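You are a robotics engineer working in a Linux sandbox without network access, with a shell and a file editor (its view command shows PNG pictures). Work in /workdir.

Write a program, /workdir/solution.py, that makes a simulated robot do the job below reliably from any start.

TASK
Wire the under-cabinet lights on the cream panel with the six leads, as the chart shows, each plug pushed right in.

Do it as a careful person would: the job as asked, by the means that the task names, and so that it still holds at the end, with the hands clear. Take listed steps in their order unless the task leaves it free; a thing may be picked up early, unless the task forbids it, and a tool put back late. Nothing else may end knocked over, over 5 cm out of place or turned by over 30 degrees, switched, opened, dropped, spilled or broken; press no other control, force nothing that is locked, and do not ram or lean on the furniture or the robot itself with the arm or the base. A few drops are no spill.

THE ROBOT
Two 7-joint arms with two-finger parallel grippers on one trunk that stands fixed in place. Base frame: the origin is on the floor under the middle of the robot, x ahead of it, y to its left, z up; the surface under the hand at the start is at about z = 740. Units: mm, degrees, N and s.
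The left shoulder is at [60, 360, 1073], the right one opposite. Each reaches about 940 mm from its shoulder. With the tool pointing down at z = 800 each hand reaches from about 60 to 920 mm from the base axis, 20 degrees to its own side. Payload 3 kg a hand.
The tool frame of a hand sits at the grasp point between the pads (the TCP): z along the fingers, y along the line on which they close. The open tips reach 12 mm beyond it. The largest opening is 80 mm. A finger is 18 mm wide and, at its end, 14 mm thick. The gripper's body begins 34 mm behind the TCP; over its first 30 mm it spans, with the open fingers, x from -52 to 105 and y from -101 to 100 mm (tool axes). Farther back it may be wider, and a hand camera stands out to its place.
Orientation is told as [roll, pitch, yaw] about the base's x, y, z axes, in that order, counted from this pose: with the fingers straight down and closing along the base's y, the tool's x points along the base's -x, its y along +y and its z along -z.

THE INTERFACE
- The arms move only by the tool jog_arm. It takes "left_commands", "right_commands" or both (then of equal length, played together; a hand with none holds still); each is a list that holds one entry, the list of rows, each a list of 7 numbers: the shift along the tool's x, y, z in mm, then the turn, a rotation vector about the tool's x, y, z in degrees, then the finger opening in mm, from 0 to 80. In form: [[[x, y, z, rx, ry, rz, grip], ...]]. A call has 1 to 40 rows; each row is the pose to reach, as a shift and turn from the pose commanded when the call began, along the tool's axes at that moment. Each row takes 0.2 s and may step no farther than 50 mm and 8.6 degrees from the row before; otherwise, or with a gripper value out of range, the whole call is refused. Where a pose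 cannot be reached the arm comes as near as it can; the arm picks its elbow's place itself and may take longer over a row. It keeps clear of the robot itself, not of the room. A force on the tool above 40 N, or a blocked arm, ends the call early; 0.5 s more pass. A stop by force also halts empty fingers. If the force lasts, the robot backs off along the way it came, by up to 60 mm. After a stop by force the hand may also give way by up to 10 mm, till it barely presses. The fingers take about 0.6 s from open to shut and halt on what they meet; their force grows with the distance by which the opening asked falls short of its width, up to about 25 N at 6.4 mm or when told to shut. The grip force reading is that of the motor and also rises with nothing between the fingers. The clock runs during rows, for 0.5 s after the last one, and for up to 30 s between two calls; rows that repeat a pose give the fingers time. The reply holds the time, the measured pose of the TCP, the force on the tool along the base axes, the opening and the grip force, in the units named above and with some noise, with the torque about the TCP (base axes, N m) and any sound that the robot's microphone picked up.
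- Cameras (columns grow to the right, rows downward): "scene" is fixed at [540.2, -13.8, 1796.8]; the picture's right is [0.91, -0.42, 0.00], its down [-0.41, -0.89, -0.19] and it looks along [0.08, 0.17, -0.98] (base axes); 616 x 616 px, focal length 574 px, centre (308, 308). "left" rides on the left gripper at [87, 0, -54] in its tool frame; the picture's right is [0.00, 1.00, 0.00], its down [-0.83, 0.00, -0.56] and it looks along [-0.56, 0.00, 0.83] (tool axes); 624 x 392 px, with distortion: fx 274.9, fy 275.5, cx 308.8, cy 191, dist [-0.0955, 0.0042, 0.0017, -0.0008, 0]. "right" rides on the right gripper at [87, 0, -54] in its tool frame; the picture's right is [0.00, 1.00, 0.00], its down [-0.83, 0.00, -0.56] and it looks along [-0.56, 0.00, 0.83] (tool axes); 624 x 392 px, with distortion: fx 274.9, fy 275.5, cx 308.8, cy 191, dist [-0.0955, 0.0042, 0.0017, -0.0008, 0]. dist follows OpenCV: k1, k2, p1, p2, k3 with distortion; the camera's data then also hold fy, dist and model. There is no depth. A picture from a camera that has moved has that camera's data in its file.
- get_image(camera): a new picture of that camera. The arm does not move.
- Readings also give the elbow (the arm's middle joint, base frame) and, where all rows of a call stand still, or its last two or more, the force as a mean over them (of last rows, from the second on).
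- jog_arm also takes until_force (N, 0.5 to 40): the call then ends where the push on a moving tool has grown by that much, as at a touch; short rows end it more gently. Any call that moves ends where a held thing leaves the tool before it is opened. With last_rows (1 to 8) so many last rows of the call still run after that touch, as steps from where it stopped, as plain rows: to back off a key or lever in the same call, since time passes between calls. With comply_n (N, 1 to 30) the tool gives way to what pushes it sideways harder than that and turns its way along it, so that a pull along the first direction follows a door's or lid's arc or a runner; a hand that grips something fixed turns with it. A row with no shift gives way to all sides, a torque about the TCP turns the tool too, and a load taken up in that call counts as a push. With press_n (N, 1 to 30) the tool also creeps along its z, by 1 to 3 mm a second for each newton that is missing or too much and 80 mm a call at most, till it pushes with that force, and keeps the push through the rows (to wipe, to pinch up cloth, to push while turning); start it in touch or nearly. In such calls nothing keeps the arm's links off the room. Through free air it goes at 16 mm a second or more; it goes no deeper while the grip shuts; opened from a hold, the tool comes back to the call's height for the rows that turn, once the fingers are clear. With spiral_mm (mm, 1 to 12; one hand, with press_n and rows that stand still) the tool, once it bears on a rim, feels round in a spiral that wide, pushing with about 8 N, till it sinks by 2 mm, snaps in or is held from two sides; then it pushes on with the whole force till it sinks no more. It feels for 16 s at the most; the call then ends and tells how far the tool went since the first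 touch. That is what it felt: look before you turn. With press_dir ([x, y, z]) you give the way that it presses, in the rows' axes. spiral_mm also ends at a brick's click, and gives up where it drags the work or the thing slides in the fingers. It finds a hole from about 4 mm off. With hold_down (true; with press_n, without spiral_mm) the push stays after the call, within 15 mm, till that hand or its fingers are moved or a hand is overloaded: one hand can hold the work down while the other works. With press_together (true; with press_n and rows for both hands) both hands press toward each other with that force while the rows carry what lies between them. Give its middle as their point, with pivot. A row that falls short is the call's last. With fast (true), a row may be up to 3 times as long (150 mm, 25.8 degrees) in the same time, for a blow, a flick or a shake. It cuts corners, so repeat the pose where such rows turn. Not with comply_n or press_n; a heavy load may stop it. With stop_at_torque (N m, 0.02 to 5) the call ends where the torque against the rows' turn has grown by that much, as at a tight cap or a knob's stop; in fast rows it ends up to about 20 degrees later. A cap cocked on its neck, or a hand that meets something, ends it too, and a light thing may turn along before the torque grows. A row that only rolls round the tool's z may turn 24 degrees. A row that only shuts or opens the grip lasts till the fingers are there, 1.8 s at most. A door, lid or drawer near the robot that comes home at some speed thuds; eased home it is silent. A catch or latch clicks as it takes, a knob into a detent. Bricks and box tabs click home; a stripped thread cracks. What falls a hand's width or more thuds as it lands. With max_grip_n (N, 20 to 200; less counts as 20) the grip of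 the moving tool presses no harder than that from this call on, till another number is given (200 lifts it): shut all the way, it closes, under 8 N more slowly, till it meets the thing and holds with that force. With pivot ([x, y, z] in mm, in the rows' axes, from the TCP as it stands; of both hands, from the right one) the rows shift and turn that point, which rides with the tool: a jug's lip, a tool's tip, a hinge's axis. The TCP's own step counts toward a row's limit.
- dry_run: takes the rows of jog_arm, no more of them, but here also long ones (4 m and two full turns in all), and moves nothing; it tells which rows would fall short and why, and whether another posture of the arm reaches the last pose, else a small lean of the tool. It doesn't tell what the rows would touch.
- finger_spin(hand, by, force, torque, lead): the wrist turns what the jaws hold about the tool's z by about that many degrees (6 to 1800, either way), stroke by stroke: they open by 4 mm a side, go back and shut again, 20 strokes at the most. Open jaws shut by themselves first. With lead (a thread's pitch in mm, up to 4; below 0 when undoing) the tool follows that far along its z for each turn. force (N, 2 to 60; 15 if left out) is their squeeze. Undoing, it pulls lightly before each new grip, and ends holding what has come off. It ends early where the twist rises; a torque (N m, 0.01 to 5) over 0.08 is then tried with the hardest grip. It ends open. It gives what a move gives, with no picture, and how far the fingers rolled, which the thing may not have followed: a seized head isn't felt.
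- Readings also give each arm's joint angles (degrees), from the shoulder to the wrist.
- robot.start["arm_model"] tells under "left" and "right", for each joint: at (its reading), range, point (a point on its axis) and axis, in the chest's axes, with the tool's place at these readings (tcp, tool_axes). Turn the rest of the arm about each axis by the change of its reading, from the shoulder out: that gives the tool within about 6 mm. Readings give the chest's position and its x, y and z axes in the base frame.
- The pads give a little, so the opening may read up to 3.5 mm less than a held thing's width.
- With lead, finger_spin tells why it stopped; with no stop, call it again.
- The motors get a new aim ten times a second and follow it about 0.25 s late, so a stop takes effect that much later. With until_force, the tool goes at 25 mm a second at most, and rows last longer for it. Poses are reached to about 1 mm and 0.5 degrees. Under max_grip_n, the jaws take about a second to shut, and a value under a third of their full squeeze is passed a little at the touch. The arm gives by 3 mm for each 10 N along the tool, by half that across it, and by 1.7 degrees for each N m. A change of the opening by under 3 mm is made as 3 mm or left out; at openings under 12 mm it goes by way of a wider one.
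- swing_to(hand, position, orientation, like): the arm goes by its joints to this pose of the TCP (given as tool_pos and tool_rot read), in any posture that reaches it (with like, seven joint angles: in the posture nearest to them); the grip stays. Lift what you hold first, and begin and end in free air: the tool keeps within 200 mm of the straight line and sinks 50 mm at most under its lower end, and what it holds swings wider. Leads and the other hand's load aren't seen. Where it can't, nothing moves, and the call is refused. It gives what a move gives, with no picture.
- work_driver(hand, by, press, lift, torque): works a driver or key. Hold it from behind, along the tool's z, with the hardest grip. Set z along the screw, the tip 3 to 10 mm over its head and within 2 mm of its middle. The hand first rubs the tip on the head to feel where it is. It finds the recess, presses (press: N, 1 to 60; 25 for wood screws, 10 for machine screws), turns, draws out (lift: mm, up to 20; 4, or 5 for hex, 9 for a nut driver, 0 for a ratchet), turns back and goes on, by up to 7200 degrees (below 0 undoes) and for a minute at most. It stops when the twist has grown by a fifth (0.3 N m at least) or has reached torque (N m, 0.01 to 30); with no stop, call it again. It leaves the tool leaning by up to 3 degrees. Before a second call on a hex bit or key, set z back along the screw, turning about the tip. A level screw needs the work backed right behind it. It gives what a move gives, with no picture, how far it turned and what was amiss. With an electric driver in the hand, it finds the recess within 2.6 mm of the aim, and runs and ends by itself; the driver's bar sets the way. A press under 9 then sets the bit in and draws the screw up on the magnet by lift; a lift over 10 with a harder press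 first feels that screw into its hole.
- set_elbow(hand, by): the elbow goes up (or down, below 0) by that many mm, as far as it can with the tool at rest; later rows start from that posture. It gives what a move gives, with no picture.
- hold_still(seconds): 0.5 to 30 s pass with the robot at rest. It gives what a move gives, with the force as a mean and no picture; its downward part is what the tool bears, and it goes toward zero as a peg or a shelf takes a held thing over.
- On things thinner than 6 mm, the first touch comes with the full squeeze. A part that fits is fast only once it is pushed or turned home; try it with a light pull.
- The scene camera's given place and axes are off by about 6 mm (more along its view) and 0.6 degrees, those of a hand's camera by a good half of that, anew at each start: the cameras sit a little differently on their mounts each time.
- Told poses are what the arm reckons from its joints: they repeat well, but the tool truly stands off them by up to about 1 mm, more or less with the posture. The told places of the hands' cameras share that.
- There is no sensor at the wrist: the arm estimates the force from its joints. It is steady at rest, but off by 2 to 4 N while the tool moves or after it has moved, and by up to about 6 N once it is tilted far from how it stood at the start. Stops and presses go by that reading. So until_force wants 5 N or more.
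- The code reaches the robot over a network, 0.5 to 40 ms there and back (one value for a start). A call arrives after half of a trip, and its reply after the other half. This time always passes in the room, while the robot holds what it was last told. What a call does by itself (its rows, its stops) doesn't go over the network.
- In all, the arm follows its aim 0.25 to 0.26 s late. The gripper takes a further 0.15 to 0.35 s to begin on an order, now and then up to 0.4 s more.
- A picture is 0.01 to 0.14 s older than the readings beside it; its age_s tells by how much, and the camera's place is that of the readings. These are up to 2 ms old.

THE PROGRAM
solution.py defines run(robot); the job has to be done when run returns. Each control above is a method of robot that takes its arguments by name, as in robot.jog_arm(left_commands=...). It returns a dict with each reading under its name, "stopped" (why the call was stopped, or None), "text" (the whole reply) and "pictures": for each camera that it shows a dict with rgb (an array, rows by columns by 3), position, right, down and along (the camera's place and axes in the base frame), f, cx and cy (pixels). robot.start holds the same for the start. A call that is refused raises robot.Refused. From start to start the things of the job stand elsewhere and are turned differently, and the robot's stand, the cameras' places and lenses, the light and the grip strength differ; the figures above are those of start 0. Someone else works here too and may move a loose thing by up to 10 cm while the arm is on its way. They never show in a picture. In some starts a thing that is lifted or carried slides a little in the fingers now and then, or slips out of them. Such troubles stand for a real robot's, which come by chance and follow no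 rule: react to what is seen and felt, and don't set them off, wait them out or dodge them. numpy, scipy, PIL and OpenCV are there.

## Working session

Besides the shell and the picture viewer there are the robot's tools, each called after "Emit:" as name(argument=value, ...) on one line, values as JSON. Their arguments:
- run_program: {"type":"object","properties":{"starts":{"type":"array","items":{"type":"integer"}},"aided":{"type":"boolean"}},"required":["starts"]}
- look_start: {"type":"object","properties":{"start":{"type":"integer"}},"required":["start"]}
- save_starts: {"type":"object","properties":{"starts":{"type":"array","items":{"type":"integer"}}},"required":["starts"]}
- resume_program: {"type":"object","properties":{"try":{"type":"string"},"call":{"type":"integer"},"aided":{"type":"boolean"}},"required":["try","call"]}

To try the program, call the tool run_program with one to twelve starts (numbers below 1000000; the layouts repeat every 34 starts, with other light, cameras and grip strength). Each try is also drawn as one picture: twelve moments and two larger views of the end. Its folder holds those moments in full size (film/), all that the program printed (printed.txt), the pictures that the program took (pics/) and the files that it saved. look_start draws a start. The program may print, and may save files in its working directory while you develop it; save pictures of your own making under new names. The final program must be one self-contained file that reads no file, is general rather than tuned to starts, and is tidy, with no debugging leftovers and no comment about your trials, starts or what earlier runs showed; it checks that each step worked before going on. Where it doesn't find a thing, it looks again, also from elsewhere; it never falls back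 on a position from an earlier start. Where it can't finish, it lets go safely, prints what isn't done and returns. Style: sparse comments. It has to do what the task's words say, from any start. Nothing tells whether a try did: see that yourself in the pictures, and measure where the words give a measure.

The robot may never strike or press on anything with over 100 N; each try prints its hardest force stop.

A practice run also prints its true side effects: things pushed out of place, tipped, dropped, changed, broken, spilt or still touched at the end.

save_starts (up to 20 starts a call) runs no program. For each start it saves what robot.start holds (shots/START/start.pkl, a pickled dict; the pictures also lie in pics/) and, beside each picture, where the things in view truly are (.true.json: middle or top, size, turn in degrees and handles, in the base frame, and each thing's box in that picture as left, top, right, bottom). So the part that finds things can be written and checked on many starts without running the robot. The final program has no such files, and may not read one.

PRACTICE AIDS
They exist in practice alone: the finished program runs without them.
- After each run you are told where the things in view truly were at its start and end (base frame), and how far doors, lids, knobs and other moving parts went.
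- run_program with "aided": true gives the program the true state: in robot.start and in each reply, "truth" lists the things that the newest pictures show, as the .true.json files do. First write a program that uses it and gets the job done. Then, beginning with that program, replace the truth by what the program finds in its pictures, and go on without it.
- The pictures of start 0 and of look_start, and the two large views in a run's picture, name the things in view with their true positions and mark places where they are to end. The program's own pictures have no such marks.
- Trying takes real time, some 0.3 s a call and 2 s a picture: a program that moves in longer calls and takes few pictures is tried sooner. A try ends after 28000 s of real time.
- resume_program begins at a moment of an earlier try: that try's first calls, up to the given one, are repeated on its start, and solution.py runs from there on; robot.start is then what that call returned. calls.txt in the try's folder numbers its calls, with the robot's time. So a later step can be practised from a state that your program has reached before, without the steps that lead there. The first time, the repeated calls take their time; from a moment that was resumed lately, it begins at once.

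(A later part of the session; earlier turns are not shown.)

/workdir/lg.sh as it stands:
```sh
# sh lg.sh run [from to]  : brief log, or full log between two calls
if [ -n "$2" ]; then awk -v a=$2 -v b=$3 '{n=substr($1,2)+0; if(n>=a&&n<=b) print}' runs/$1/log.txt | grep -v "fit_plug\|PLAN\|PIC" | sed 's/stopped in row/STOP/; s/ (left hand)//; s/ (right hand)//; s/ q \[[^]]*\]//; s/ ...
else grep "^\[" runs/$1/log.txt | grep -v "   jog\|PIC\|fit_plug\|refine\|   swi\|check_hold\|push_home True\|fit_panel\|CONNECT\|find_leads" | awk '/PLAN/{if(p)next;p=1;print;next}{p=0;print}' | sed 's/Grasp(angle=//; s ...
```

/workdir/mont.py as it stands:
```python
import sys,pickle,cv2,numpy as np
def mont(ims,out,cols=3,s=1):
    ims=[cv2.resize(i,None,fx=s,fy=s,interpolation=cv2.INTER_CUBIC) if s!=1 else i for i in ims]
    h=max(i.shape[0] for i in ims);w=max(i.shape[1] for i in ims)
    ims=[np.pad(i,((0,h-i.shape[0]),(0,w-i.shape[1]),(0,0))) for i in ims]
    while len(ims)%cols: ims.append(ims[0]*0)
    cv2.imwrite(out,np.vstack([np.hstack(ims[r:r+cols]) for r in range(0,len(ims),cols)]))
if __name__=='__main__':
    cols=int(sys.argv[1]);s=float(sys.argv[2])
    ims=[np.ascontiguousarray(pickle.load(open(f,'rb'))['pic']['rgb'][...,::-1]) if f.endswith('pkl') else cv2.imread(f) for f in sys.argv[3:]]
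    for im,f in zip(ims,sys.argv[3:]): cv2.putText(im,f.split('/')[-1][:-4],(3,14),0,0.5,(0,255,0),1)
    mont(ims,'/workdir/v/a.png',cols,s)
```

```bash
cd /workdir && cat src/5_job.py
```

```text
STATIONS = {  # x, y, z in the panel's frame, pitch, yaw
    "left": [(-50, 95, 115, 0, 0), (-25, 245, 80, 35, 90), (-40, 130, 110, -30, 0), (-25, -25, 80, 22, -90), (-10, -30, 110, -38, -90)],
    "right": [(-70, -155, 105, -10, 0), (-35, -195, 85, 12, -70), (-45, -200, 80, -3, 90), (-30, -230, 110, -38, 90)],
}


class Job:
    def __init__(self, robot):
        self.robot = robot
        self.hands = self.left, self.right = Hand(robot, "left"), Hand(robot, "right")
        self.panel, self.plugs, self.active, self.views = None, [], None, []
        self.way_back, self.vantage, self.jammed = [], 1, set()

    def level(self, height):
        return self.panel.origin[2] + height

    def use(self, hand):
        """Parks the other hand, and brings this one up with its elbow on top."""
        if self.active is not hand:
            for other in self.hands:
                if other is not hand and self.active in (None, other):
                    self.park(other)
            self.active = hand
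            if hand.panel_z:
                self.panel.origin[2] = hand.panel_z
        hand.rise(TABLE_Z + 180)
        shoulder, _, roll = hand.read("joint angles")[:3]
        if abs(roll) > 40 or abs(shoulder) > 70 or hand.aim.origin[0] < 500:
            hand.rise(TABLE_Z + 250)
            hand.swing(np.array([620, 200 * hand.sign, TABLE_Z + 260]))

    def park(self, hand):
        hand.rise(TABLE_Z + 230)
        hand.go(pose([430, 430 * hand.sign, TABLE_Z + 260]))

    def overviews(self):
        yield View(self.robot.start["pictures"]["scene"])
        for hand, y in ((self.left, 250), (self.right, -100), (self.left, 500), (self.right, -400)):
            self.use(hand)
            hand.go(pose([640, y, TABLE_Z + 260]), grip=80, rest=1)
            yield hand.look()

    def locate_panel(self):
        for view in self.overviews():
            for self.panel in find_panels(view)[:2]:
                if all(map(self.calibrate, self.hands)):
                    return
        raise Trouble("the panel was not found")

    def calibrate(self, hand):
        """Looks at the sockets from several sides, to learn the panel's place and the camera's mount."""
        self.use(hand)
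        views = []
        for *origin, pitch, yaw in STATIONS[hand.side]:
            hand.go(self.panel @ pose(origin, 0, pitch, yaw), grip=80, rest=1)
            views.append(hand.look())
        closer = [frame for frame in find_panels(views[0]) if length(frame.origin - self.panel.origin) < 40]
        for guess in [self.panel, *closer]:
            panel, mount, seen = fit_panel(views, guess, np.zeros(6), (11, 7, 4, 2), [10, 10, 5, 2], [3, 3, 6, .4, .4, .4])
            if len(seen) >= 2.5 * len(views):
                self.panel, hand.mount, hand.panel_z = panel, mount, panel.origin[2]
                hand.white = panel_colour(views, panel)
                return True
        return False

    def find_leads(self):
        """Finds the twelve plugs and pairs them."""
        for hand, x, y in ((self.right, -205, -220), (self.left, -205, 200), (self.left, -235, 0),
                           (self.right, -250, -330), (self.left, -250, 330), (self.left, -150, 100)):
            self.use(hand)
            hand.go(self.panel @ pose([x, y, 175], 0, 10), rest=1)
            for colour, frame in spot_plugs(hand.look(), self.panel, hand.white):
                if all(length(frame.origin - p.frame.origin) > 18 for p in self.plugs):
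                    self.plugs.append(Plug(colour, frame))
            if len(self.plugs) >= 12:
                break

        def misfit(pair):
            a, b = (p.frame for p in pair)
            span = a.place([-21, 0, 0]) - b.place([-21, 0, 0])
            return abs(length(span) - CORD) / 100 + length(unit(span) - a.axes[:, 0]) + length(unit(span) + b.axes[:, 0])

        for a, b in sorted(itertools.combinations(self.plugs, 2), key=misfit):
            if a.colour == b.colour and not a.mate and not b.mate:
                a.mate, b.mate = b, a
        self.plugs = [p for p in self.plugs if p.mate]

    def survey(self, hand, point):
        """Two pictures of a place."""
        self.use(hand)
        out = bearing(point - hand.shoulder)
        views = []
        for behind, aside in ((130, -45), (60, 45)):
            eye = np.array([*point[:2], self.level(195)]) - behind * heading(out) + aside * self.vantage * heading(out + 90)
            tool = pose(eye, pitch=-10, yaw=out)
            hand.go(tool.shifted(-tool.axes @ CAMERA), grip=OPEN, rest=1)
            views.append(hand.look())
        return views

    def refine(self, views, colour, frame, slack):
        """Fits a plug to the pictures; one that lies about level on the board is taken to rest on it."""
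        frame, quality = fit_plug(views, frame, colour, slack)
        rest = resting(frame.origin, bearing(frame.axes[:, 0]), is_flat(frame), self.level(BOARD))
        if abs(rest.origin[2] - frame.origin[2]) < 2.8 and abs(frame.axes[2, 0]) < 0.15:
            free = [3, 0, 3, 0, 6, 0] if is_flat(frame) else [3, 3, 0, 0, 0, 6]
            rest, rest_quality = fit_plug(views, rest, colour, free)
            if rest_quality > max(0.5 * quality, 0.7):
                return rest, rest_quality
        return frame, quality

    def measure(self, views, colour, rough):
        """The likelier of the two ways that a plug can lie."""
        def score(fit):
            roll = np.degrees(np.arctan2(*sorted(np.abs(fit[0].axes[2, 1:]))))
            return fit[1] - roll / 50

        guesses = [resting(rough.origin, bearing(rough.axes[:, 0]), flat, self.level(BOARD)) for flat in (False, True)]
        return max((self.refine(views, colour, guess, [6, 6, 6, 20, 11, 11]) for guess in guesses), key=score)

    def update(self, hand, views, wanted):
        """Brings the places of the loose plugs up to date; tells whether the wanted one was seen."""
        missing, found = [p for p in self.plugs if not p.socket], []
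        for colour, rough in [spot for view in views[::-1] for spot in spot_plugs(view, self.panel, hand.white)]:
            same = [p for p in self.plugs if not p.socket and length(p.frame.origin - rough.origin) < 9]
            if same and same[0] is not wanted:
                missing = [p for p in missing if p is not same[0]]
            elif all(length(frame.origin - rough.origin) > 14 for _, frame in found):
                frame, quality = self.measure(views, colour, rough)
                if quality > 0.8:
                    found.append((colour, frame))
        cost = np.array([[np.sqrt(length(p.frame.origin - frame.origin)) + 6 * (not views[-1].shows(p.frame.origin)) + 2 * (p.colour != colour)
                          + 100 * ((p.colour == "red") != (colour == "red")) for p in missing] for colour, frame in found])
        seen = False
        for i, j in zip(*linear_sum_assignment(cost.reshape(len(found), len(missing)))):
            if cost[i, j] < 50:
                missing[j].frame = found[i][1]
                seen |= missing[j] is wanted
        return seen

    def within_reach(self, hand, point):
        """This hand if it reaches the point, else the nearer one."""
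        return hand if length((point - hand.shoulder)[:2]) < 770 else min(self.hands, key=lambda h: length(point - h.shoulder))

    def locate(self, hand, plug):
        """Looks for a plug, by this hand if it can; returns the hand that saw it."""
        for shift in ((0, 0), (-40, 110), (-40, -110)):
            point = plug.frame.origin + self.panel.axes @ [*shift, 0]
            looker = self.within_reach(hand, point)
            self.views = self.survey(looker, point)
            if self.update(looker, self.views, plug):
                return looker
        raise Trouble(f"a {plug.colour} plug was not found")

    def obstacles(self, moved):
        """Boxes that the hand must not touch, and boxes around the cords that rise from the sockets."""
        def box(x0, x1, y0, y1, z1, z0=-80):
            return self.panel.nudged([(x0 + x1) / 2, (y0 + y1) / 2, (z0 + z1) / 2, 0, 0, 0]), np.array([x1 - x0, y1 - y0, z1 - z0]) / 2

        hard, soft = [box(*block) for block in BLOCKS] + [box(-600, 400, -900, 900, BOARD)], []
        for plug in self.plugs:
            if plug.socket:
                x, y = SOCKETS[plug.socket]
                hard += [box(x - 8, x + 8, y - 8, y + 8, 26, 0), box(x - 3, x + 3, y - 3, y + 3, 34, 0)]
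                soft.append(box(x - 12, x + 12, y - 12, y + 12, 100, 34))
            elif plug is not moved:
                hard.append((plug.frame, BODY + [9, 1, 0]))
        return hard, soft

    def pose_cost(self, hand, tool, opening, obstacles):
        stretch = hand.stretch(tool)
        if stretch > 712 or hand.twist(tool) > 155:
            return np.inf
        hard, soft = (clearance(tool, opening, boxes) for boxes in obstacles)
        return np.inf if hard < 1.5 else max(0, 7 - hard) ** 2 + max(0, 10 - soft) / 2 + max(0, stretch - 690) / 3

    def best_lean(self, hand, plug, hold, socket, obstacles):
        flat = abs(hold.axes[1, 2]) > 0.7
        leans = range(60, 271, 15) if plug.colour != "white" else [180] if flat else [90, 270]
        mouth, options = socket_at(self.panel, socket), []
        for lean in bearing(self.panel.axes[:, 0]) + np.array(leans):
            cost = self.pose_cost(hand, seated(hold, mouth, lean), 26 if flat else 22, obstacles)
            options.append((cost + 2 * heading(lean) @ unit(plug.mate.frame.origin - mouth) + 2, lean))
        return min(options)

    def socket_grasps(self, hand, plug, socket, obstacles):
        """The grasps that leave room at the socket, each with its cost."""
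        options = []
        for angle, back in itertools.product((36, 38, 41, 45, 50), (21, 24)):
            hold = squeezed(Grasp(angle, back).tool(plug.frame), plug.frame, is_flat(plug.frame))
            cost = self.best_lean(hand, plug, hold, socket, obstacles)[0] + abs(angle - 42) / 4 + (back - 21) / 2
            options.append((cost, Grasp(angle, back)))
        return sorted((option for option in options if option[0] < np.inf), key=first)

    def best_grasp(self, hand, frame, grasps, obstacles, skews=(0, -12, 12, -24, 24)):
        best = np.inf, None
        for cost, grasp in sorted(((cost + skew ** 2 / 50, replace(grasp, skew=skew)) for cost, grasp in grasps for skew in skews), key=first):
            if cost < best[0]:
                best = min(best, (cost + self.pose_cost(hand, grasp.tool(frame), grasp.opening, obstacles), grasp), key=first)
        return best

    def free_places(self, plug):
        """Places on the board where the plug's springy cord would let it lie, clear of the other leads; each with its cost."""
        anchor, others = plug.mate.frame.origin, [p for p in self.plugs if not p.socket and p not in (plug, plug.mate)]
        for angle in range(0, 360, 3):
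            frame = resting(anchor + (SPAN if plug.mate.socket else CORD + 25) * heading(angle), angle + CURL * bool(plug.mate.socket),
                            is_flat(plug.frame), self.level(BOARD))
            x, y, _ = self.panel.local(frame.origin)
            if -245 < x < -120 and abs(y) < 395:
                line = frame.place([[along, 0, 0] for along in (25, 0, -25, -50)])[:, :2]
                gap = min([40, *(segment_distance(line, p.frame.place([25, 0, 0])[:2], p.mate.frame.origin[:2]).min() for p in others)])
                yield (40 - gap) / 2 + length(frame.origin - plug.frame.origin) / 40, frame

    def plan_move(self, hand, mover, plug, grasps, obstacles):
        """How `mover` takes the plug from above, and where it lays it for `hand`."""
        steep = [((90 - angle) / 5 + 10 * flip, Grasp(angle, 15, 0, flip)) for angle in (90, 70, 55) for flip in (False, True)]
        steep = [(cost + self.pose_cost(mover, grasp.tool(plug.frame), OPEN, obstacles), grasp) for cost, grasp in steep]
        best = np.inf, None, None
        for cost, frame in sorted(self.free_places(plug), key=first):
            for bend in (-6, 6):
                if cost < best[0]:
                    cost += self.best_grasp(hand, Frame(frame.origin, turn(UP * bend) @ frame.axes), grasps, obstacles)[0] / 2
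            if cost < best[0]:
                extra, lift = self.best_grasp(mover, frame, steep, obstacles, skews=(0,))
                best = min(best, (cost + extra / 2, lift, frame), key=first)
        return best

    def see(self, hand, plug, views):
        """Measures the plug once more, with a new picture."""
        frame, quality = self.refine([*views, hand.look()], plug.colour, plug.frame, [4, 4, 4, 10, 8, 8])
        if quality < 0.7:
            raise Trouble("the plug is no longer where it was")
        plug.frame = frame

    def pick(self, hand, plug, grasp):
        above = grasp.tool(plug.frame).shifted(45 * UP)
        if not hand.go(above.shifted(80 * UP), above, grip=grasp.opening, rest=1):
            raise Trouble("the plug is out of reach")
        self.see(hand, plug, self.views)
        hand.go(grasp.tool(plug.frame).shifted(15 * UP), step=15)
        return self.take(hand, plug, grasp.tool(plug.frame))

    def take(self, hand, plug, tool):
        """Closes on the plug and lifts it; returns its frame in the tool's."""
        if not hand.move(tool, step=4, rest=1, until_force=10) and length(hand.tool.origin - tool.origin) > 2.5:
            raise Trouble("the fingers met something on the way down")
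        self.way_back = [tool.shifted(70 * UP), tool]
        hand.move(grip=0, rest=1)
        width, flat = hand.read("opening"), is_flat(plug.frame)
        if abs(width - 2 * BODY[2 if flat else 1] + 0.7) > 1.3:
            raise Trouble(f"the fingers closed to {width:.1f} mm")
        hold = squeezed(hand.tool, plug.frame, flat)
        hand.go(hand.aim.shifted(40 * UP), step=15, rest=1)
        return hold

    def put_down(self, hand, tool):
        hand.go(tool.shifted(12 * UP), step=20)
        hand.move(tool, step=3, rest=1, until_force=9)
        hand.move(grip=OPEN, rest=1)

    def move_plug(self, hand, plug, lift, frame):
        self.pick(hand, plug, lift)
        hand.go(lift.tool(frame).shifted(35 * UP), step=25)
        plug.frame = frame
        self.put_down(hand, lift.tool(frame))
        hand.rise(self.level(140))

    def check_hold(self, hand, plug, hold):
        """Looks at the plug between the pads; returns its frame in the tool's, as the camera sees it."""
        slack = [3, 1, 1, 0.1, 3, 1] if abs(hold.axes[1, 1]) > 0.7 else [3, 1, 1, 0.1, 1, 3]
        frame, quality = fit_plug([hand.look()], hand.tool @ hold, plug.colour, slack)
        seen = hand.tool.inverse() @ frame
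        slid = hold.local(seen.origin)[0]
        if quality < 0.6 or abs(slid) > 5 or seen.axes[:, 0] @ hold.axes[:, 0] < 0.985:
            raise Trouble("the plug has shifted between the fingers")
        return hold.shifted(slid * hold.axes[:, 0] + np.clip(seen.origin * [0, 1, 0], -1.2, 1.2))

    def sight(self, hand, seat):
        """Comes down toward the socket and measures the panel anew, for it has some play."""
        views = []
        for height in (75, 40):
            if not hand.go(seat.shifted(height * UP), step=20, rest=2):
                raise Trouble("the socket is out of reach")
            views.append(hand.look())
        self.panel = fit_panel(views, self.panel, hand.mount, (11, 6, 3), [5, 5, 0.5, 0.3], np.full(6, 1e-3))[0]

    def push(self, hand, seat, limit):
        """Pushes ever harder, up to the limit; tells whether the plug has snapped in."""
        for _ in range(12):
            force = hand.read("contact_force")
            if force[2] > (8 if "snap" in hand.heard else limit) or length(force) > 35 or hand.tool.origin[2] < seat.origin[2] - 7:
                break
            hand.move(hand.aim.shifted(-UP * np.clip((37 - length(force)) / 5, 1.2, 4)), step=1.5, rest=1)
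        return "snap" in hand.heard

    def push_home(self, hand, seat, lean, nose):
        """Feels for the hole and pushes the plug in, rocking it where it jams."""
        def depth():
            return seat.origin[2] + nose - hand.tool.origin[2]

        hand.go(seat.shifted((nose + 8) * UP), step=12, rest=2)
        hand.heard = ""
        hand.move(seat.shifted(-3 * UP), step=1.5, until_force=7)
        if depth() < nose - 5:
            hand.jog([hand.aim] * 5, press_n=15, spiral_mm=4, press_dir=(-UP @ hand.aim.axes).tolist())
            hand.aim = hand.tool
        found, tilt_axis = hand.tool.origin, heading(lean + 90)
        drift = (found - seat.origin) @ heading(lean)
        back = -np.sign(drift)
        for shift in (back * np.clip(abs(drift) - 2.5, 0, 3), 4 * back, -4 * back, 7 * back, -7 * back):
            place = found + shift * heading(lean) + UP * (hand.tool.origin[2] - found[2] - 4 * (abs(shift) > 3))
            hand.move(Frame(place, turn(tilt_axis * min(0.8 * shift, 0.2 * shift)) @ seat.axes), step=2, swing=1.5, rest=1)
            if self.push(hand, seat, 31 if depth() > nose - 7 else 20) or depth() < nose - 7:
                break
        hand.move(hand.tool)
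        return "snap" in hand.heard

    def insert(self, hand, plug, hold, socket, biases):
        hold = self.check_hold(hand, plug, hold)
        cost, lean = self.best_lean(hand, plug, hold, socket, self.obstacles(plug))
        if cost == np.inf:
            raise Trouble("no room to insert the plug as it is held")
        hover = seated(hold, socket_at(self.panel, socket), lean).shifted(75 * UP)
        stage = Frame(self.panel.place([-125, *self.panel.local(hover.origin)[1:]]), hover.axes)
        hand.go(hand.aim.shifted(30 * UP), stage, step=25)
        self.way_back.insert(0, stage)
        for bias in biases:
            self.sight(hand, seated(hold, socket_at(self.panel, socket), lean))
            seat = seated(hold, socket_at(self.panel, socket) + bias * heading(lean), lean)
            if self.push_home(hand, seat, lean, NOSE[plug.colour]):
                break
            hand.move(hand.aim.shifted(2 * UP), rest=1)
            if not hand.move(hand.aim.shifted(20 * UP), step=1.5, until_force=7):
                self.jammed.add(socket)
                break
        else:
            raise Trouble("the plug did not go in")
        plug.socket, plug.frame = socket, hand.tool @ hold
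        hand.move(grip=hand.read("opening") + 11, rest=1)
        hand.go(hand.aim.nudged([0, 0, -45, 0, 0, 0]), step=15)
        hand.rise(self.level(170))
        pull = (plug.mate.frame.origin - plug.frame.origin) * [1, 1, 0]
        if not plug.mate.socket and length(pull) > SPAN:
            plug.mate.frame = plug.mate.frame.shifted(pull * (SPAN / length(pull) - 1))

    def let_go(self, hand):
        """Lays a held plug back where it was taken, opens the fingers and lifts the hand."""
        with suppress(Trouble):
            if hand.grip == 0 and hand.read("opening") > 5:
                *way, tool = self.way_back
                if len(way) > 1:
                    hand.go(hand.at_height(way[0].origin[2]), *way, step=20)
                self.put_down(hand, tool)
        hand.move(grip=max(hand.grip, OPEN), rest=1)
        with suppress(Trouble):
            hand.rise(self.level(140))

    def choose(self, socket):
        """The free end of the lead from the partner socket, else the left end of the unused lead nearest the panel."""
        for plug in self.plugs:
            if plug.socket == PARTNER[socket]:
                return plug.mate
        unused = [p for p in self.plugs if p.colour == COLOUR[socket] and not p.socket and not p.mate.socket]
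        if not unused:
            raise Trouble(f"no {COLOUR[socket]} lead was found")
        plug = max(unused, key=lambda p: self.panel.local((p.frame.origin + p.mate.frame.origin) / 2)[0])
        return max(plug, plug.mate, key=lambda p: self.panel.local(p.frame.origin)[1])

    def attempt(self, socket, failures):
        hand, plug = self.right if socket.endswith("PUCK") else self.left, self.choose(socket)
        mover = self.locate(hand, plug)
        obstacles = self.obstacles(plug)
        grasps = self.socket_grasps(hand, plug, socket, obstacles)
        cost, grasp = self.best_grasp(hand, plug.frame, grasps, obstacles) if mover is hand else (np.inf, None)
        if cost > 15 + 10 * failures or failures % 3 == 2:
            better, lift, frame = self.plan_move(hand, mover, plug, grasps, obstacles)
            if better + 5 < cost + 25 * (failures % 3 == 2):
                return self.move_plug(mover, plug, lift, frame)
        if cost == np.inf:
            raise Trouble("no room to take the plug")
        self.insert(hand, plug, self.pick(hand, plug, grasp), socket, biases=(0, 2.5 * (-1) ** failures))

    def connect(self, socket):
        for failures in range(7):
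            if socket in self.filled():
                return
            try:
                self.attempt(socket, failures)
            except Trouble as trouble:
                print(f"{socket}: {trouble}")
                self.let_go(self.active)
                self.vantage *= -1

    def filled(self):
        return {plug.socket for plug in self.plugs}

    def work(self):
        self.locate_panel()
        self.find_leads()
        for socket in ORDER:
            self.connect(socket)
        self.park(self.active)


def run(robot):
    Job(robot).work()
```

View /workdir/start0/pics/000_scene.png

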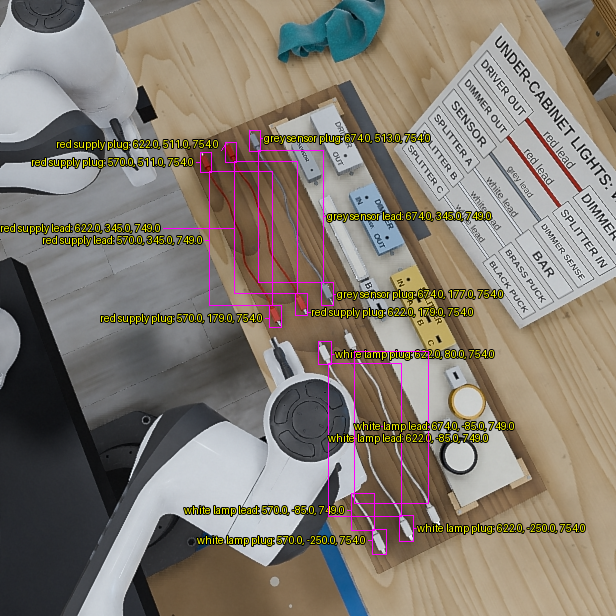

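```bash
cd /workdir && ls runs | tail -20; ls runs/022_start1 | head -20; ls runs/022_start1/film; cat pm.py; cat exp1.py; sh lg.sh 022_start1 | tail -50
```

```text
017_start4
018_start0
018_start22
018_start4
018_start8
019_start0
020_start0
021_start0
022_start1
022_start10
022_start11
022_start12
022_start13
022_start14
022_start2
022_start3
022_start5
022_start6
022_start7
022_start9
calls.txt
ev.pkl
film
film.png
log.txt
pics
printed.txt
solution.py
00_0s.png
01_27s.png
02_53s.png
03_73s.png
04_110s.png
05_149s.png
06_186s.png
07_236s.png
08_293s.png
09_351s.png
10_439s.png
11_525s.png
"""python3 pm.py run cols scale n1 n2 ... : montage of pictures by call number"""
import sys,re,glob,cv2,os
from mont import mont
def pics(run):
    ns=[int(l[1:].split()[0]) for l in open(f'{run}/log.txt') if '] PIC ' in l]
    fs=sorted([f for f in glob.glob(f'{run}/pics/*.png')],key=lambda f:int(os.path.basename(f).split('_')[0]))
    fs=fs[len(fs)-len(ns):]
    return dict(zip(ns,fs))
if __name__=='__main__':
    run='runs/'+sys.argv[1]; m=pics(run); ims=[]
    ns=sys.argv[4:]
    if ns==['scene']: ns=[n for n in m if 'scene' in m[n]]
    for n in ns:
        im=cv2.imread(m[int(n)]); cv2.putText(im,str(n),(3,14),0,0.5,(0,255,0),1); ims.append(im)
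    mont(ims,'v/a.png',int(sys.argv[2]),float(sys.argv[3]))

def _run(robot):
    h = Hand(robot, "right"); h.grip = 0
    robot.get_image(camera="right")
    if MODE == "back":
        # back to the nominal orientation and place under a light load, then push
        goal = pose([h.aim.origin[0], -141.5, h.aim.origin[2] - 1.5], 0, -45, 89.6)
        h.move(goal, step=1.5, swing=1, rest=1)
    if MODE == "regrip":
        h.move(h.aim.shifted(-0.0 * UP), grip=15, rest=1)
        robot.get_image(camera="right")
        h.move(pose(h.aim.origin + [0, 2, 1], 0, -45, 89.6), rest=1)
        h.move(grip=0, rest=1)
    robot.get_image(camera="right")
    for _ in range(7):
        if "snap" in h.heard: break
        force = h.read("contact_force")
        h.move(h.aim.shifted(-UP * np.clip((33 - length(force)) / 5, 0, 3)), step=1.5, rest=1)
    robot.get_image(camera="right")
    for d in ([0, 1.5], [0, 1.5], [0, 1.5], [1.5, 0], [1.5, 0], [0, 1.5]):
        if "snap" in h.heard: break
        h.move(h.aim.shifted([*d, 0]), rest=1)
    robot.get_image(camera="right")
[111 186s] locate right [ 618.3 -104.7 754.9] yaw -157.8 (0.5)
[111 186s] PLAN 10.9 45, back=21, skew=-12 seat [1.6]
[117 195s] INSERT BRASS PUCK lean 270 1.2
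[132 218s] DONE BRASS PUCK lean/side/z [ 1.3 -1.1 0.6] real 389
[138 225s] locate right [ 684.4 -219.9 754.7] yaw -114.6 (0.5)
[138 225s] PLAN inf None seat [0.4]
[138 225s] plan_move 14.1 [ 627.8 -154.5 754.7] yaw -151.0 90, back=15, skew=0 (0.3)
[153 244s] locate right [ 627.4 -154.5 754.7] yaw -152.1 (0.5)
[153 244s] PLAN 7.3 45, back=24, skew=0 seat [0.4]
[159 252s] INSERT BLACK PUCK lean 270 0.1
[191 303s] DONE BLACK PUCK lean/side/z [ 4.3 0.6 -1.2] real 559
[198 313s] locate left [571.9 78.6 753.4] yaw 89.6 (0.4)
[198 313s] PLAN 26.1 36, back=24, skew=0 seat [7.8]
[198 313s] plan_move 26.6 [587.3 64.2 753.4] yaw 87.0 90, back=15, skew=0 (0.2)
[204 323s] INSERT SPLITTER A lean 90 7.3
[228 372s] push_home False off [ 1.2 12.5 -7.7] (0.1)
[248 402s] push_home False off [ 2.5 -5.1 -7.1] (0.1)
[250 406s] TROUBLE the plug did not go in
[263 424s] locate left [568.8 65.8 751.5] yaw 48.6 el -0.0 roll 90.0 (0.7)
[263 424s] PLAN 10.2 41, back=21, skew=0 seat [9.2]
[269 434s] INSERT SPLITTER A lean 180 9.0
[288 477s] DONE SPLITTER A lean/side/z [ 1.1 -2.5 -2.7] real 985
[292 480s] locate left [703.7 -61.8 753.4] yaw -119.1 (0.5)
[292 480s] PLAN inf None seat [2.6]
[292 480s] plan_move inf None None (2.2)
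[292 480s] TROUBLE no room to take the plug
[297 487s] locate left [703.4 -61.9 753.4] yaw -119.0 (0.5)
[297 487s] PLAN inf None seat [2.6]
[297 487s] plan_move inf None None (2.3)
[297 487s] TROUBLE no room to take the plug
[302 494s] locate left [703.7 -61.9 753.4] yaw -119.2 (0.9)
[302 494s] PLAN inf None seat [2.6]
[302 494s] plan_move inf None None (2.4)
[302 494s] TROUBLE no room to take the plug
[307 500s] locate left [703.7 -62.1 753.4] yaw -119.1 (0.5)
[307 500s] PLAN inf None seat [2.6]
[307 500s] plan_move inf None None (2.3)
[307 500s] TROUBLE no room to take the plug
[312 507s] locate left [703.6 -61.8 753.4] yaw -118.8 (1.0)
[312 507s] PLAN inf None seat [2.6]
[312 507s] plan_move inf None None (2.4)
[312 507s] TROUBLE no room to take the plug
[317 514s] locate left [703.4 -61.9 753.4] yaw -119.1 (0.6)
[317 514s] PLAN inf None seat [2.6]
[317 514s] plan_move inf None None (2.4)
[317 514s] TROUBLE no room to take the plug
[322 520s] locate left [703.6 -61.9 753.4] yaw -118.7 (1.1)
[322 520s] PLAN inf None seat [2.6]
[322 520s] plan_move inf None None (2.3)
[322 520s] TROUBLE no room to take the plug
```

```bash
cd /workdir && grep PIC runs/022_start1/log.txt | tail -22 | head -10; python3 pm.py 022_start1 2 1 291 292 2>&1 | tail -1; sh lg.sh 022_start1 204 292
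```

```text
[234 379s] PIC left
[251 406s] PIC left
[261 422s] PIC left
[263 424s] PIC left
[265 429s] PIC left
[270 434s] PIC left
[274 442s] PIC left
[276 444s] PIC left
[290 479s] PIC left
[292 480s] PIC left
KeyError: 291
[204 323s] jog l 4 [571.3, 67.7, 804.0] [-0.2, 53.8, -90.4] F [0.0, -0.3, -4.6] o 11.2 
[204 323s] INSERT SPLITTER A lean 90 7.3
[205 323s] check_hold [-2.4 -0. 15.4] ang 36.3 -> [-0.3 0.7 -0. ] (0.1)
[206 326s] jog l 15 [693.3, 104.7, 877.7] [0.1, -36.4, -90.2] F [-1.9, 0.6, -1.8] o 11.2 
[207 329s] jog l 9 [817.5, 104.9, 876.8] [0.0, -36.3, -90.2] F [-1.3, 1.2, 0.0] o 11.2 
[209 330s] jog l 4 [817.3, 105.0, 842.1] [0.0, -36.3, -90.2] F [-1.5, 0.1, -2.4] o 11.2 
[210 330s] fit_panel [818. 133.4 778.3] 0.05 [1.26, 2.56, 1.68, -0.1, -0.06, -0.25] 6 ['SPLITTER IN', 'SPLITTER A', 'BAR', 'SPLITTER IN', 'SPLITTER A', 'BAR'] (0.4)
[211 332s] jog l 4 [817.7, 104.2, 819.1] [0.0, -36.3, -90.2] F [-2.0, 0.7, -1.3] o 11.2 
[212 334s] jog l 14 {'until_force': 7} [817.4, 104.1, 811.4] [0.0, -36.3, -90.2] F [-1.6, 1.9, 0.7] o 11.2 STOP 9: the force on the tool changed by as much as was asked; 
[213 351s] jog l 5 {'press_n': 15, 'spiral_mm': 4} [818.1, 112.7, 804.9] [0.1, -36.7, -93.0] F [-3.6, 1.5, 8.9] o 11.2 [0.7, 8.4, -6.5]
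[214 353s] jog l 4 [817.7, 111.6, 805.9] [0.2, -33.7, -90.8] F [-6.6, 3.3, 9.9] o 11.2 
[215 354s] jog l 4 [818.0, 112.0, 805.6] [0.3, -33.9, -90.9] F [-7.0, 4.0, 14.1] o 11.2 
[216 355s] jog l 4 [819.1, 114.7, 803.1] [0.3, -33.9, -90.8] F [-8.8, 7.4, 18.0] o 11.4 
[217 357s] jog l 4 [818.8, 115.9, 801.1] [0.4, -33.9, -90.9] F [-10.0, 10.0, 20.3] o 11.4 
[218 358s] jog l 3 [819.2, 116.8, 799.8] [0.5, -33.9, -90.8] F [-9.9, 11.2, 21.9] o 11.4 
[219 359s] jog l 3 [819.7, 117.7, 798.7] [0.4, -34.0, -90.8] F [-11.8, 12.8, 22.9] o 11.6 
[220 360s] jog l 3 [819.8, 118.0, 798.2] [0.4, -34.0, -90.8] F [-12.5, 13.1, 24.4] o 11.6 
[221 361s] jog l 2 [818.9, 116.7, 793.0] [0.1, -33.7, -90.8] F [-1.7, -0.4, 0.5] o 11.4 STOP 2: the force on the tool passed its limit at 58 N (the readings 
[222 363s] jog l 6 [819.4, 115.5, 793.3] [0.4, -33.3, -90.5] F [-7.9, 12.3, 7.0] o 11.4 
[223 364s] jog l 6 [819.3, 115.2, 793.5] [0.3, -35.6, -90.4] F [-0.7, -1.4, 6.9] o 11.4 
[224 366s] jog l 7 [819.7, 113.2, 795.2] [0.1, -30.7, -90.2] F [-8.3, 15.7, 8.7] o 11.4 
[225 368s] jog l 4 [819.8, 113.2, 795.0] [0.1, -31.1, -90.3] F [-11.4, 15.0, 15.2] o 11.4 
[226 369s] jog l 3 [819.9, 113.4, 794.4] [0.2, -31.2, -90.3] F [-11.4, 16.3, 17.6] o 11.4 
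[227 371s] jog l 9 [818.6, 116.7, 794.8] [0.4, -36.4, -90.6] F [-1.2, -5.1, 6.5] o 11.4 
[228 372s] jog l 1 [818.6, 116.9, 794.3] [0.4, -36.1, -90.6] F [-1.7, 0.7, -1.5] o 11.4 
[228 372s] push_home False off [ 1.2 12.5 -7.7] (0.1)
[229 373s] jog l 2 [818.8, 116.5, 795.8] [0.4, -36.4, -90.7] F [-2.7, 1.7, -2.4] o 11.4 
[230 376s] jog l 14 {'until_force': 7} [818.8, 115.8, 816.3] [0.4, -36.4, -90.7] F [-1.5, 2.0, -3.5] o 11.4 
[231 378s] jog l 6 [817.4, 104.2, 876.2] [0.4, -36.4, -90.7] F [-1.2, 0.4, -1.1] o 11.4 
[233 379s] jog l 4 [817.4, 103.8, 840.6] [0.1, -36.4, -90.2] F [-2.0, 1.8, 0.0] o 11.4 
[234 379s] fit_panel [819.6 131.4 778.5] 0.06 [1.26, 2.56, 1.68, -0.1, -0.06, -0.25] 6 ['SPLITTER IN', 'SPLITTER A', 'BAR', 'SPLITTER IN', 'SPLITTER A', 'BAR'] (0.4)
[235 381s] jog l 4 [819.3, 104.5, 819.0] [0.2, -36.4, -90.2] F [-2.6, 0.6, 0.7] o 11.4 
[236 384s] jog l 14 {'until_force': 7} [819.3, 104.4, 798.2] [0.1, -36.4, -90.2] F [-1.3, 1.3, 0.5] o 11.4 
[237 385s] jog l 2 [819.3, 104.3, 797.4] [0.1, -36.4, -90.2] F [-1.1, 1.2, 0.8] o 11.4 
[238 387s] jog l 4 [819.3, 104.7, 795.7] [0.2, -36.6, -90.3] F [-2.0, 1.5, 3.6] o 11.4 
[239 388s] jog l 4 [820.4, 104.7, 795.5] [0.3, -36.6, -90.3] F [-4.0, 3.1, 9.3] o 11.4 
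[240 389s] jog l 4 [821.4, 106.4, 794.6] [0.5, -36.2, -90.2] F [-2.5, 7.5, 12.5] o 11.6 
[241 391s] jog l 4 [820.7, 107.3, 794.5] [0.2, -36.2, -90.5] F [0.4, -1.0, 5.6] o 11.6 
[242 392s] jog l 6 [821.4, 102.9, 795.7] [0.4, -33.5, -90.2] F [-0.6, 6.6, 6.9] o 11.4 
[243 394s] jog l 4 [821.6, 102.8, 795.5] [0.4, -33.9, -90.3] F [-2.6, 5.7, 12.8] o 11.4 
[244 395s] jog l 4 [822.2, 103.5, 794.3] [0.6, -34.1, -90.4] F [-4.5, 8.2, 18.0] o 11.6 
[245 397s] jog l 8 [820.2, 108.5, 795.2] [0.3, -36.5, -90.5] F [-0.2, -5.2, 6.9] o 11.4 
[246 398s] jog l 4 [820.9, 108.2, 793.7] [0.3, -35.7, -90.2] F [-2.5, -6.5, 13.0] o 11.4 
[247 401s] jog l 9 [821.6, 100.1, 795.1] [0.2, -31.4, -90.0] F [-1.9, 5.2, 9.0] o 11.4 
[248 402s] jog l 1 [821.5, 99.9, 795.1] [0.2, -31.4, -90.1] F [-1.3, 0.7, -0.2] o 11.4 
[248 402s] push_home False off [ 2.5 -5.1 -7.1] (0.1)
[249 402s] jog l 2 [821.5, 99.9, 796.7] [0.3, -31.4, -90.0] F [-1.6, 0.0, -1.6] o 11.4 
[250 406s] jog l 14 {'until_force': 7} [821.4, 100.0, 816.6] [0.3, -31.4, -90.0] F [-1.4, -0.6, -2.9] o 11.4 
[250 406s] TROUBLE the plug did not go in
[252 410s] jog l 20 [609.2, 79.2, 846.2] [0.1, 26.1, -90.5] F [1.6, 0.0, -2.3] o 11.4 
[253 412s] jog l 4 [572.3, 67.2, 833.4] [0.2, 53.9, -90.0] F [-0.6, -0.3, -3.0] o 11.4 
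[254 413s] jog l 3 [572.3, 66.8, 779.7] [0.3, 54.1, -89.9] F [-2.7, 1.3, 10.3] o 11.6 
[255 414s] jog l 7 {'until_force': 9} [572.9, 63.6, 776.9] [0.1, 53.8, -90.0] F [0.7, -0.6, -2.3] o 11.4 STOP 4: the force on the tool changed by as much as was asked; th
[256 416s] jog l 2 [572.7, 63.4, 777.2] [0.2, 53.8, -90.0] F [0.7, -0.5, -2.4] o 30.4 
[257 417s] jog l 2 [572.7, 63.4, 777.2] [0.2, 53.8, -90.0] F [0.9, -0.5, -2.3] o 30.4 
[258 418s] jog l 4 [572.0, 63.6, 918.8] [0.1, 53.7, -90.1] F [1.4, -1.6, -4.7] o 30.4 
[259 419s] jog l 1 [572.0, 63.2, 920.0] [0.2, 53.8, -90.1] F [1.3, -1.6, -4.8] o 30.4 
[260 422s] jog l 14 [561.7, 134.5, 935.8] [0.4, -10.1, -28.9] F [-0.3, -3.5, -0.3] o 30.4 
[262 424s] jog l 4 [579.8, 21.9, 935.2] [0.4, -10.0, -29.0] F [-0.2, 1.6, -1.5] o 30.4 
[263 424s] refine white [664.2 -70.7 753.5] yaw -131.4 el 0.0 roll -0.0 q 0.81 (0.1)
[263 424s] refine white [665.8 -72.4 751.5] yaw -131.3 el 0.0 roll 90.0 q 1.09 (0.1)
[263 424s] refine white [568.3 66.3 753.3] yaw 48.2 el -1.1 roll 22.6 q 1.25 (0.1)
[263 424s] refine white [568.8 65.8 751.5] yaw 48.6 el -0.0 roll 90.0 q 1.04 (0.1)
[263 424s] locate left [568.8 65.8 751.5] yaw 48.6 el -0.0 roll 90.0 (0.7)
[264 429s] jog l 20 [563.7, 59.7, 808.2] [0.0, 49.3, -131.6] F [-0.3, -1.6, -4.2] o 30.4 
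[265 429s] refine white [568.1 66.2 753.6] yaw 47.5 el -3.1 roll 88.7 q 1.26 (0.2)
[266 430s] jog l 2 [563.0, 60.2, 780.9] [-0.1, 46.4, -132.5] F [2.1, -1.5, -1.0] o 30.4 
[267 431s] jog l 5 {'until_force': 10} [563.2, 60.9, 766.0] [-0.2, 46.4, -132.5] F [1.5, -0.9, -0.4] o 30.4 
[268 433s] jog l 2 [563.2, 60.9, 766.2] [-0.2, 45.9, -132.5] F [1.5, -0.7, -0.7] o 15.1 
[269 434s] jog l 4 [563.2, 60.7, 806.0] [-0.2, 45.9, -132.5] F [1.0, -2.1, -2.5] o 15.1 
[269 434s] INSERT SPLITTER A lean 180 9.0
[270 434s] check_hold [-4. 0. 14.] ang 41.0 -> [-0. -0. 0.8] (0.1)
[271 439s] jog l 20 [665.8, 84.3, 866.6] [0.0, -22.5, -28.8] F [-0.5, -2.5, -2.2] o 15.1 
[272 440s] jog l 5 [694.1, 90.2, 874.8] [0.2, -41.4, -0.3] F [-1.4, -0.8, -1.4] o 15.1 
[273 442s] jog l 8 [807.3, 89.8, 875.1] [0.2, -41.3, -0.4] F [0.0, -1.4, 0.8] o 15.1 
[275 444s] jog l 4 [806.9, 89.7, 840.1] [0.2, -41.3, -0.4] F [-0.9, 0.1, -2.0] o 15.1 
[276 444s] fit_panel [819.6 131.6 778.4] -0.04 [1.26, 2.56, 1.68, -0.1, -0.06, -0.25] 4 ['DIMMER OUT', 'SPLITTER IN', 'SPLITTER A', 'SPLITTER IN'] (0.5)
[277 446s] jog l 4 [807.3, 90.0, 817.0] [0.2, -41.3, -0.4] F [-0.2, -0.8, -1.0] o 15.1 
[278 448s] jog l 14 {'until_force': 7} [807.4, 89.8, 809.5] [0.1, -41.5, -0.3] F [-1.3, -1.2, -1.0] o 15.1 STOP 10: the force on the tool changed by as much as was asked;
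[279 465s] jog l 5 {'press_n': 15, 'spiral_mm': 4} [806.1, 92.9, 803.0] [0.0, -41.8, 0.5] F [1.4, 0.0, 4.0] o 15.2 [-1.1, 3.3, -6.4]
[280 466s] jog l 2 [806.5, 92.9, 803.2] [0.0, -40.8, 0.1] F [2.1, 1.3, 3.9] o 15.2 
[281 468s] jog l 4 [806.4, 92.9, 803.1] [-0.2, -41.0, 0.1] F [-0.8, 2.1, 9.8] o 15.2 
[282 469s] jog l 4 [806.6, 93.1, 802.1] [-0.2, -41.2, 0.2] F [-2.8, 2.9, 14.7] o 15.2 
[283 470s] jog l 4 [806.5, 93.3, 800.8] [-0.1, -41.6, 0.2] F [-2.4, 1.9, 20.1] o 15.2 
[284 472s] jog l 4 [806.2, 93.1, 796.5] [-0.1, -41.5, 0.4] F [-5.1, 3.6, 19.1] o 15.1 snap 
[285 472s] jog l 1 [806.2, 93.2, 796.6] [-0.2, -41.2, 0.5] F [0.4, 1.0, 5.3] o 15.1 
[285 472s] push_home True off [-1.2 2.5 -2.7] (0.1)
[286 474s] jog l 2 [806.2, 93.2, 796.5] [-0.2, -41.3, 0.5] F [0.5, -1.1, -1.8] o 26.1 
[287 476s] jog l 4 [776.1, 92.8, 825.8] [0.2, -41.0, 0.2] F [0.6, -1.2, -3.6] o 26.1 
[288 477s] jog l 4 [776.7, 92.8, 948.8] [0.3, -40.8, 0.1] F [-1.0, -2.2, -2.2] o 26.1 
[288 477s] DONE SPLITTER A lean/side/z [ 1.1 -2.5 -2.7] real 985
[288 477s] ==== CONNECT BAR
[289 479s] jog l 8 [663.7, -15.4, 936.3] [-0.2, -10.0, -35.5] F [0.7, -0.3, -2.0] o 30.1 
[291 480s] jog l 4 [668.5, -129.7, 936.6] [-0.2, -10.0, -35.4] F [-1.8, -0.6, -0.6] o 30.1 
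[292 480s] refine white [703.7 -61.8 753.4] yaw -119.1 el 0.0 roll -0.0 q 1.15 (0.1)
[292 480s] refine white [703.5 -61.7 754.2] yaw -118.5 el -2.2 roll 112.1 q 1.21 (0.0)
[292 480s] locate left [703.7 -61.8 753.4] yaw -119.1 el 0.0 roll -0.0 (0.5)
[292 480s] plan_move inf None None (2.2)
[292 480s] TROUBLE no room to take the plug
```

View /workdir/runs/022_start1/film.png

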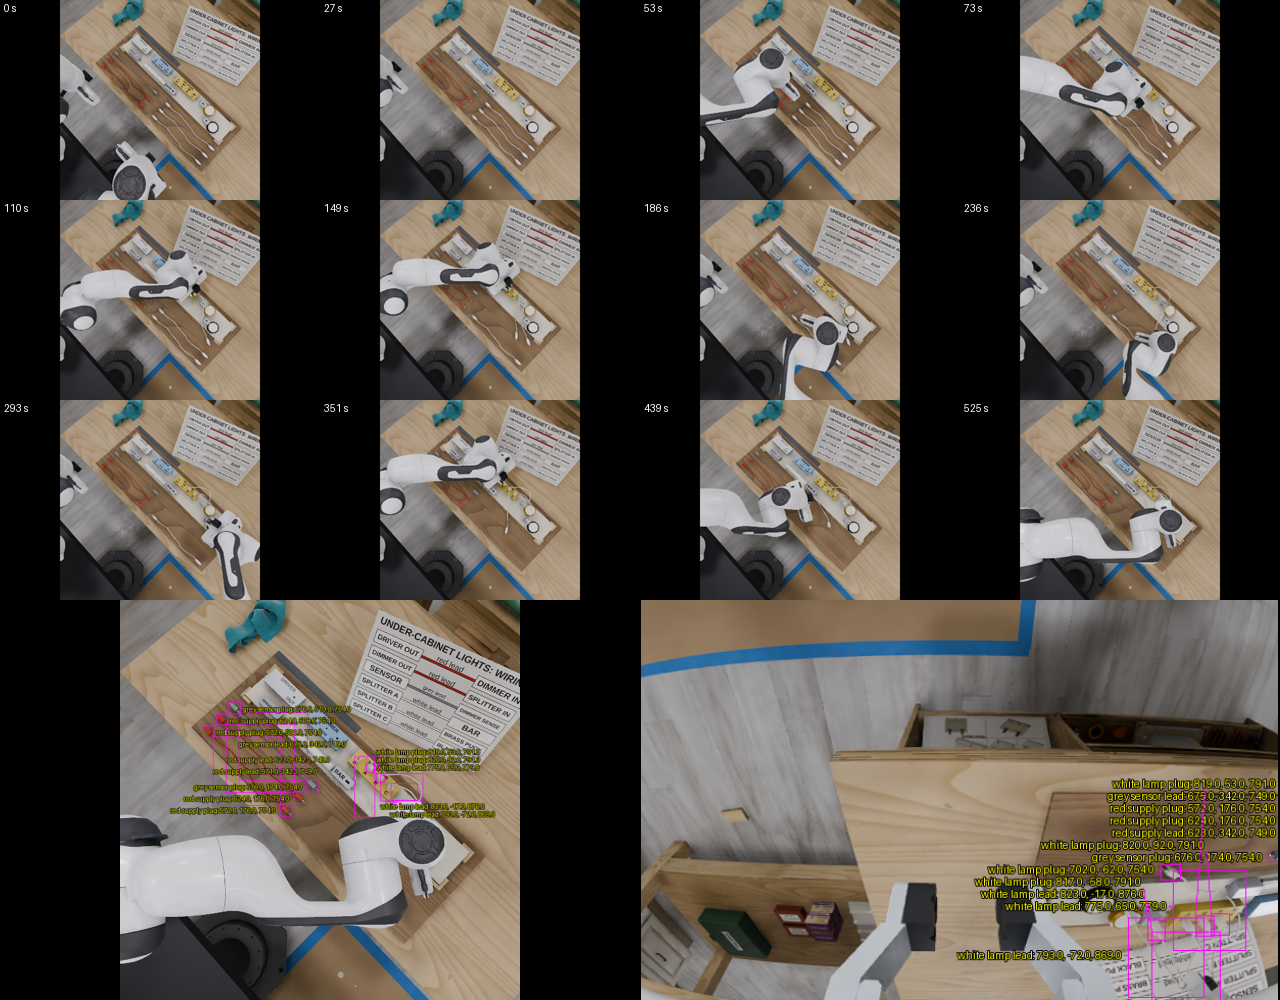

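```bash
cd /workdir && for s in 2 3 6 9 10 11 12 13; do grep -B3 -A0 "TROUBLE" runs/022_start$s/log.txt | grep -v "PIC\|   jog\|^--" | sed "s/^/$s: /" | cut -c1-170; done; cat ins2.py | head -30
```

```text
2: [119 202s] TROUBLE the socket is out of reach
6: [212 314s] fit_plug [208, 210, 212] white [643.2 -90.2 752.6] yaw -149.9 el -1.9 roll 91.7 q 0.60 (0.1)
6: [212 314s] fit_plug [208, 210, 212] white [643.9 -90.8 750.7] yaw -153.2 el 0.0 roll 90.0 q 0.24 (0.1)
6: [212 314s] refine white [643.2 -90.2 752.6] yaw -149.9 el -1.9 roll 91.7 q 0.60 (0.1)
6: [212 314s] TROUBLE the plug is no longer where it was
9: [121 207s] TROUBLE the fingers closed to 0.0 mm
10: [297 477s] INSERT DIMMER OUT lean 90 0.0
10: [298 477s] fit_plug [298] red [632.6 130.  791. ] yaw 170.5 el -13.4 roll 90.4 q 0.92 (0.0)
10: [298 477s] TROUBLE the plug has shifted between the fingers
11: [68 110s] fit_plug [68] white [621.8  79.9 793.9] yaw 102.1 el -3.7 roll 180.0 q 1.33 (0.0)
11: [68 110s] check_hold [-2.5 -0.  12.1] ang 41.0 -> [ 0.8 -0.2 -0. ] (0.1)
11: [69 113s] TROUBLE the left hand was stopped on its way
11: [416 681s] fit_plug [412, 414, 416] grey [595.2 489.7 754.5] yaw 120.6 el -2.4 roll -2.2 q 0.66 (0.1)
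11: [416 681s] fit_plug [412, 414, 416] grey [595.1 489.6 753.8] yaw 121.5 el 0.0 roll -0.0 q 0.02 (0.1)
11: [416 681s] refine grey [595.2 489.7 754.5] yaw 120.6 el -2.4 roll -2.2 q 0.66 (0.2)
11: [416 681s] TROUBLE the plug is no longer where it was
12: [367 580s] fit_plug [363, 365, 367] red [638.  236.2 754.9] yaw -156.2 el 2.2 roll 2.0 q 0.65 (0.1)
12: [367 580s] fit_plug [363, 365, 367] red [638.4 236.4 754. ] yaw -155.8 el 0.0 roll -0.0 q 0.65 (0.1)
12: [367 580s] refine red [638.  236.2 754.9] yaw -156.2 el 2.2 roll 2.0 q 0.65 (0.1)
12: [367 580s] TROUBLE the plug is no longer where it was
12: [482 760s] INSERT DIMMER SENSE lean 180 9.1
12: [483 760s] fit_plug [483] grey [611.1 184.6 792.4] yaw -135.8 el -1.1 roll 179.6 q 0.57 (0.0)
12: [483 760s] TROUBLE the plug has shifted between the fingers
13: [449 714s] fit_plug [445, 447, 449] grey [605.8 187.7 754.3] yaw -135.4 el -2.1 roll 3.7 q 0.67 (0.1)
13: [449 714s] fit_plug [445, 447, 449] grey [605.5 187.8 753.9] yaw -136.3 el 0.0 roll -0.0 q 0.64 (0.1)
13: [449 714s] refine grey [605.8 187.7 754.3] yaw -135.4 el -2.1 roll 3.7 q 0.67 (0.2)
13: [449 714s] TROUBLE the plug is no longer where it was
import re,sys,glob,numpy as np,collections
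tab=collections.defaultdict(list)
for d in sys.argv[1:]:
  for f in sorted(glob.glob(f'runs/{d}*/log.txt')):
    for l in open(f):
        if ' INSERT ' in l: m=re.search(r'INSERT (.*) lean (\d+)',l); name,lean=m[1],float(m[2])
        if '   jog' in l: t=float(l.split()[1][:-2])
        if "'until_force': 7" in l: t0=t
        if 'spiral' in l:
            v=np.array(eval(l[l.rindex('['):])); u=np.array([np.cos(np.radians(lean)),np.sin(np.radians(lean)),0])
            tab[name].append(f"{v@u:+.0f},{v@np.cross([0,0,1],u):+.0f},{-v[2]:.0f}/{t-t0:.0f}")
        if 'push_home False' in l: tab[name].append('FAIL')
for k,v in tab.items(): print(k.ljust(12),' '.join(v))
```

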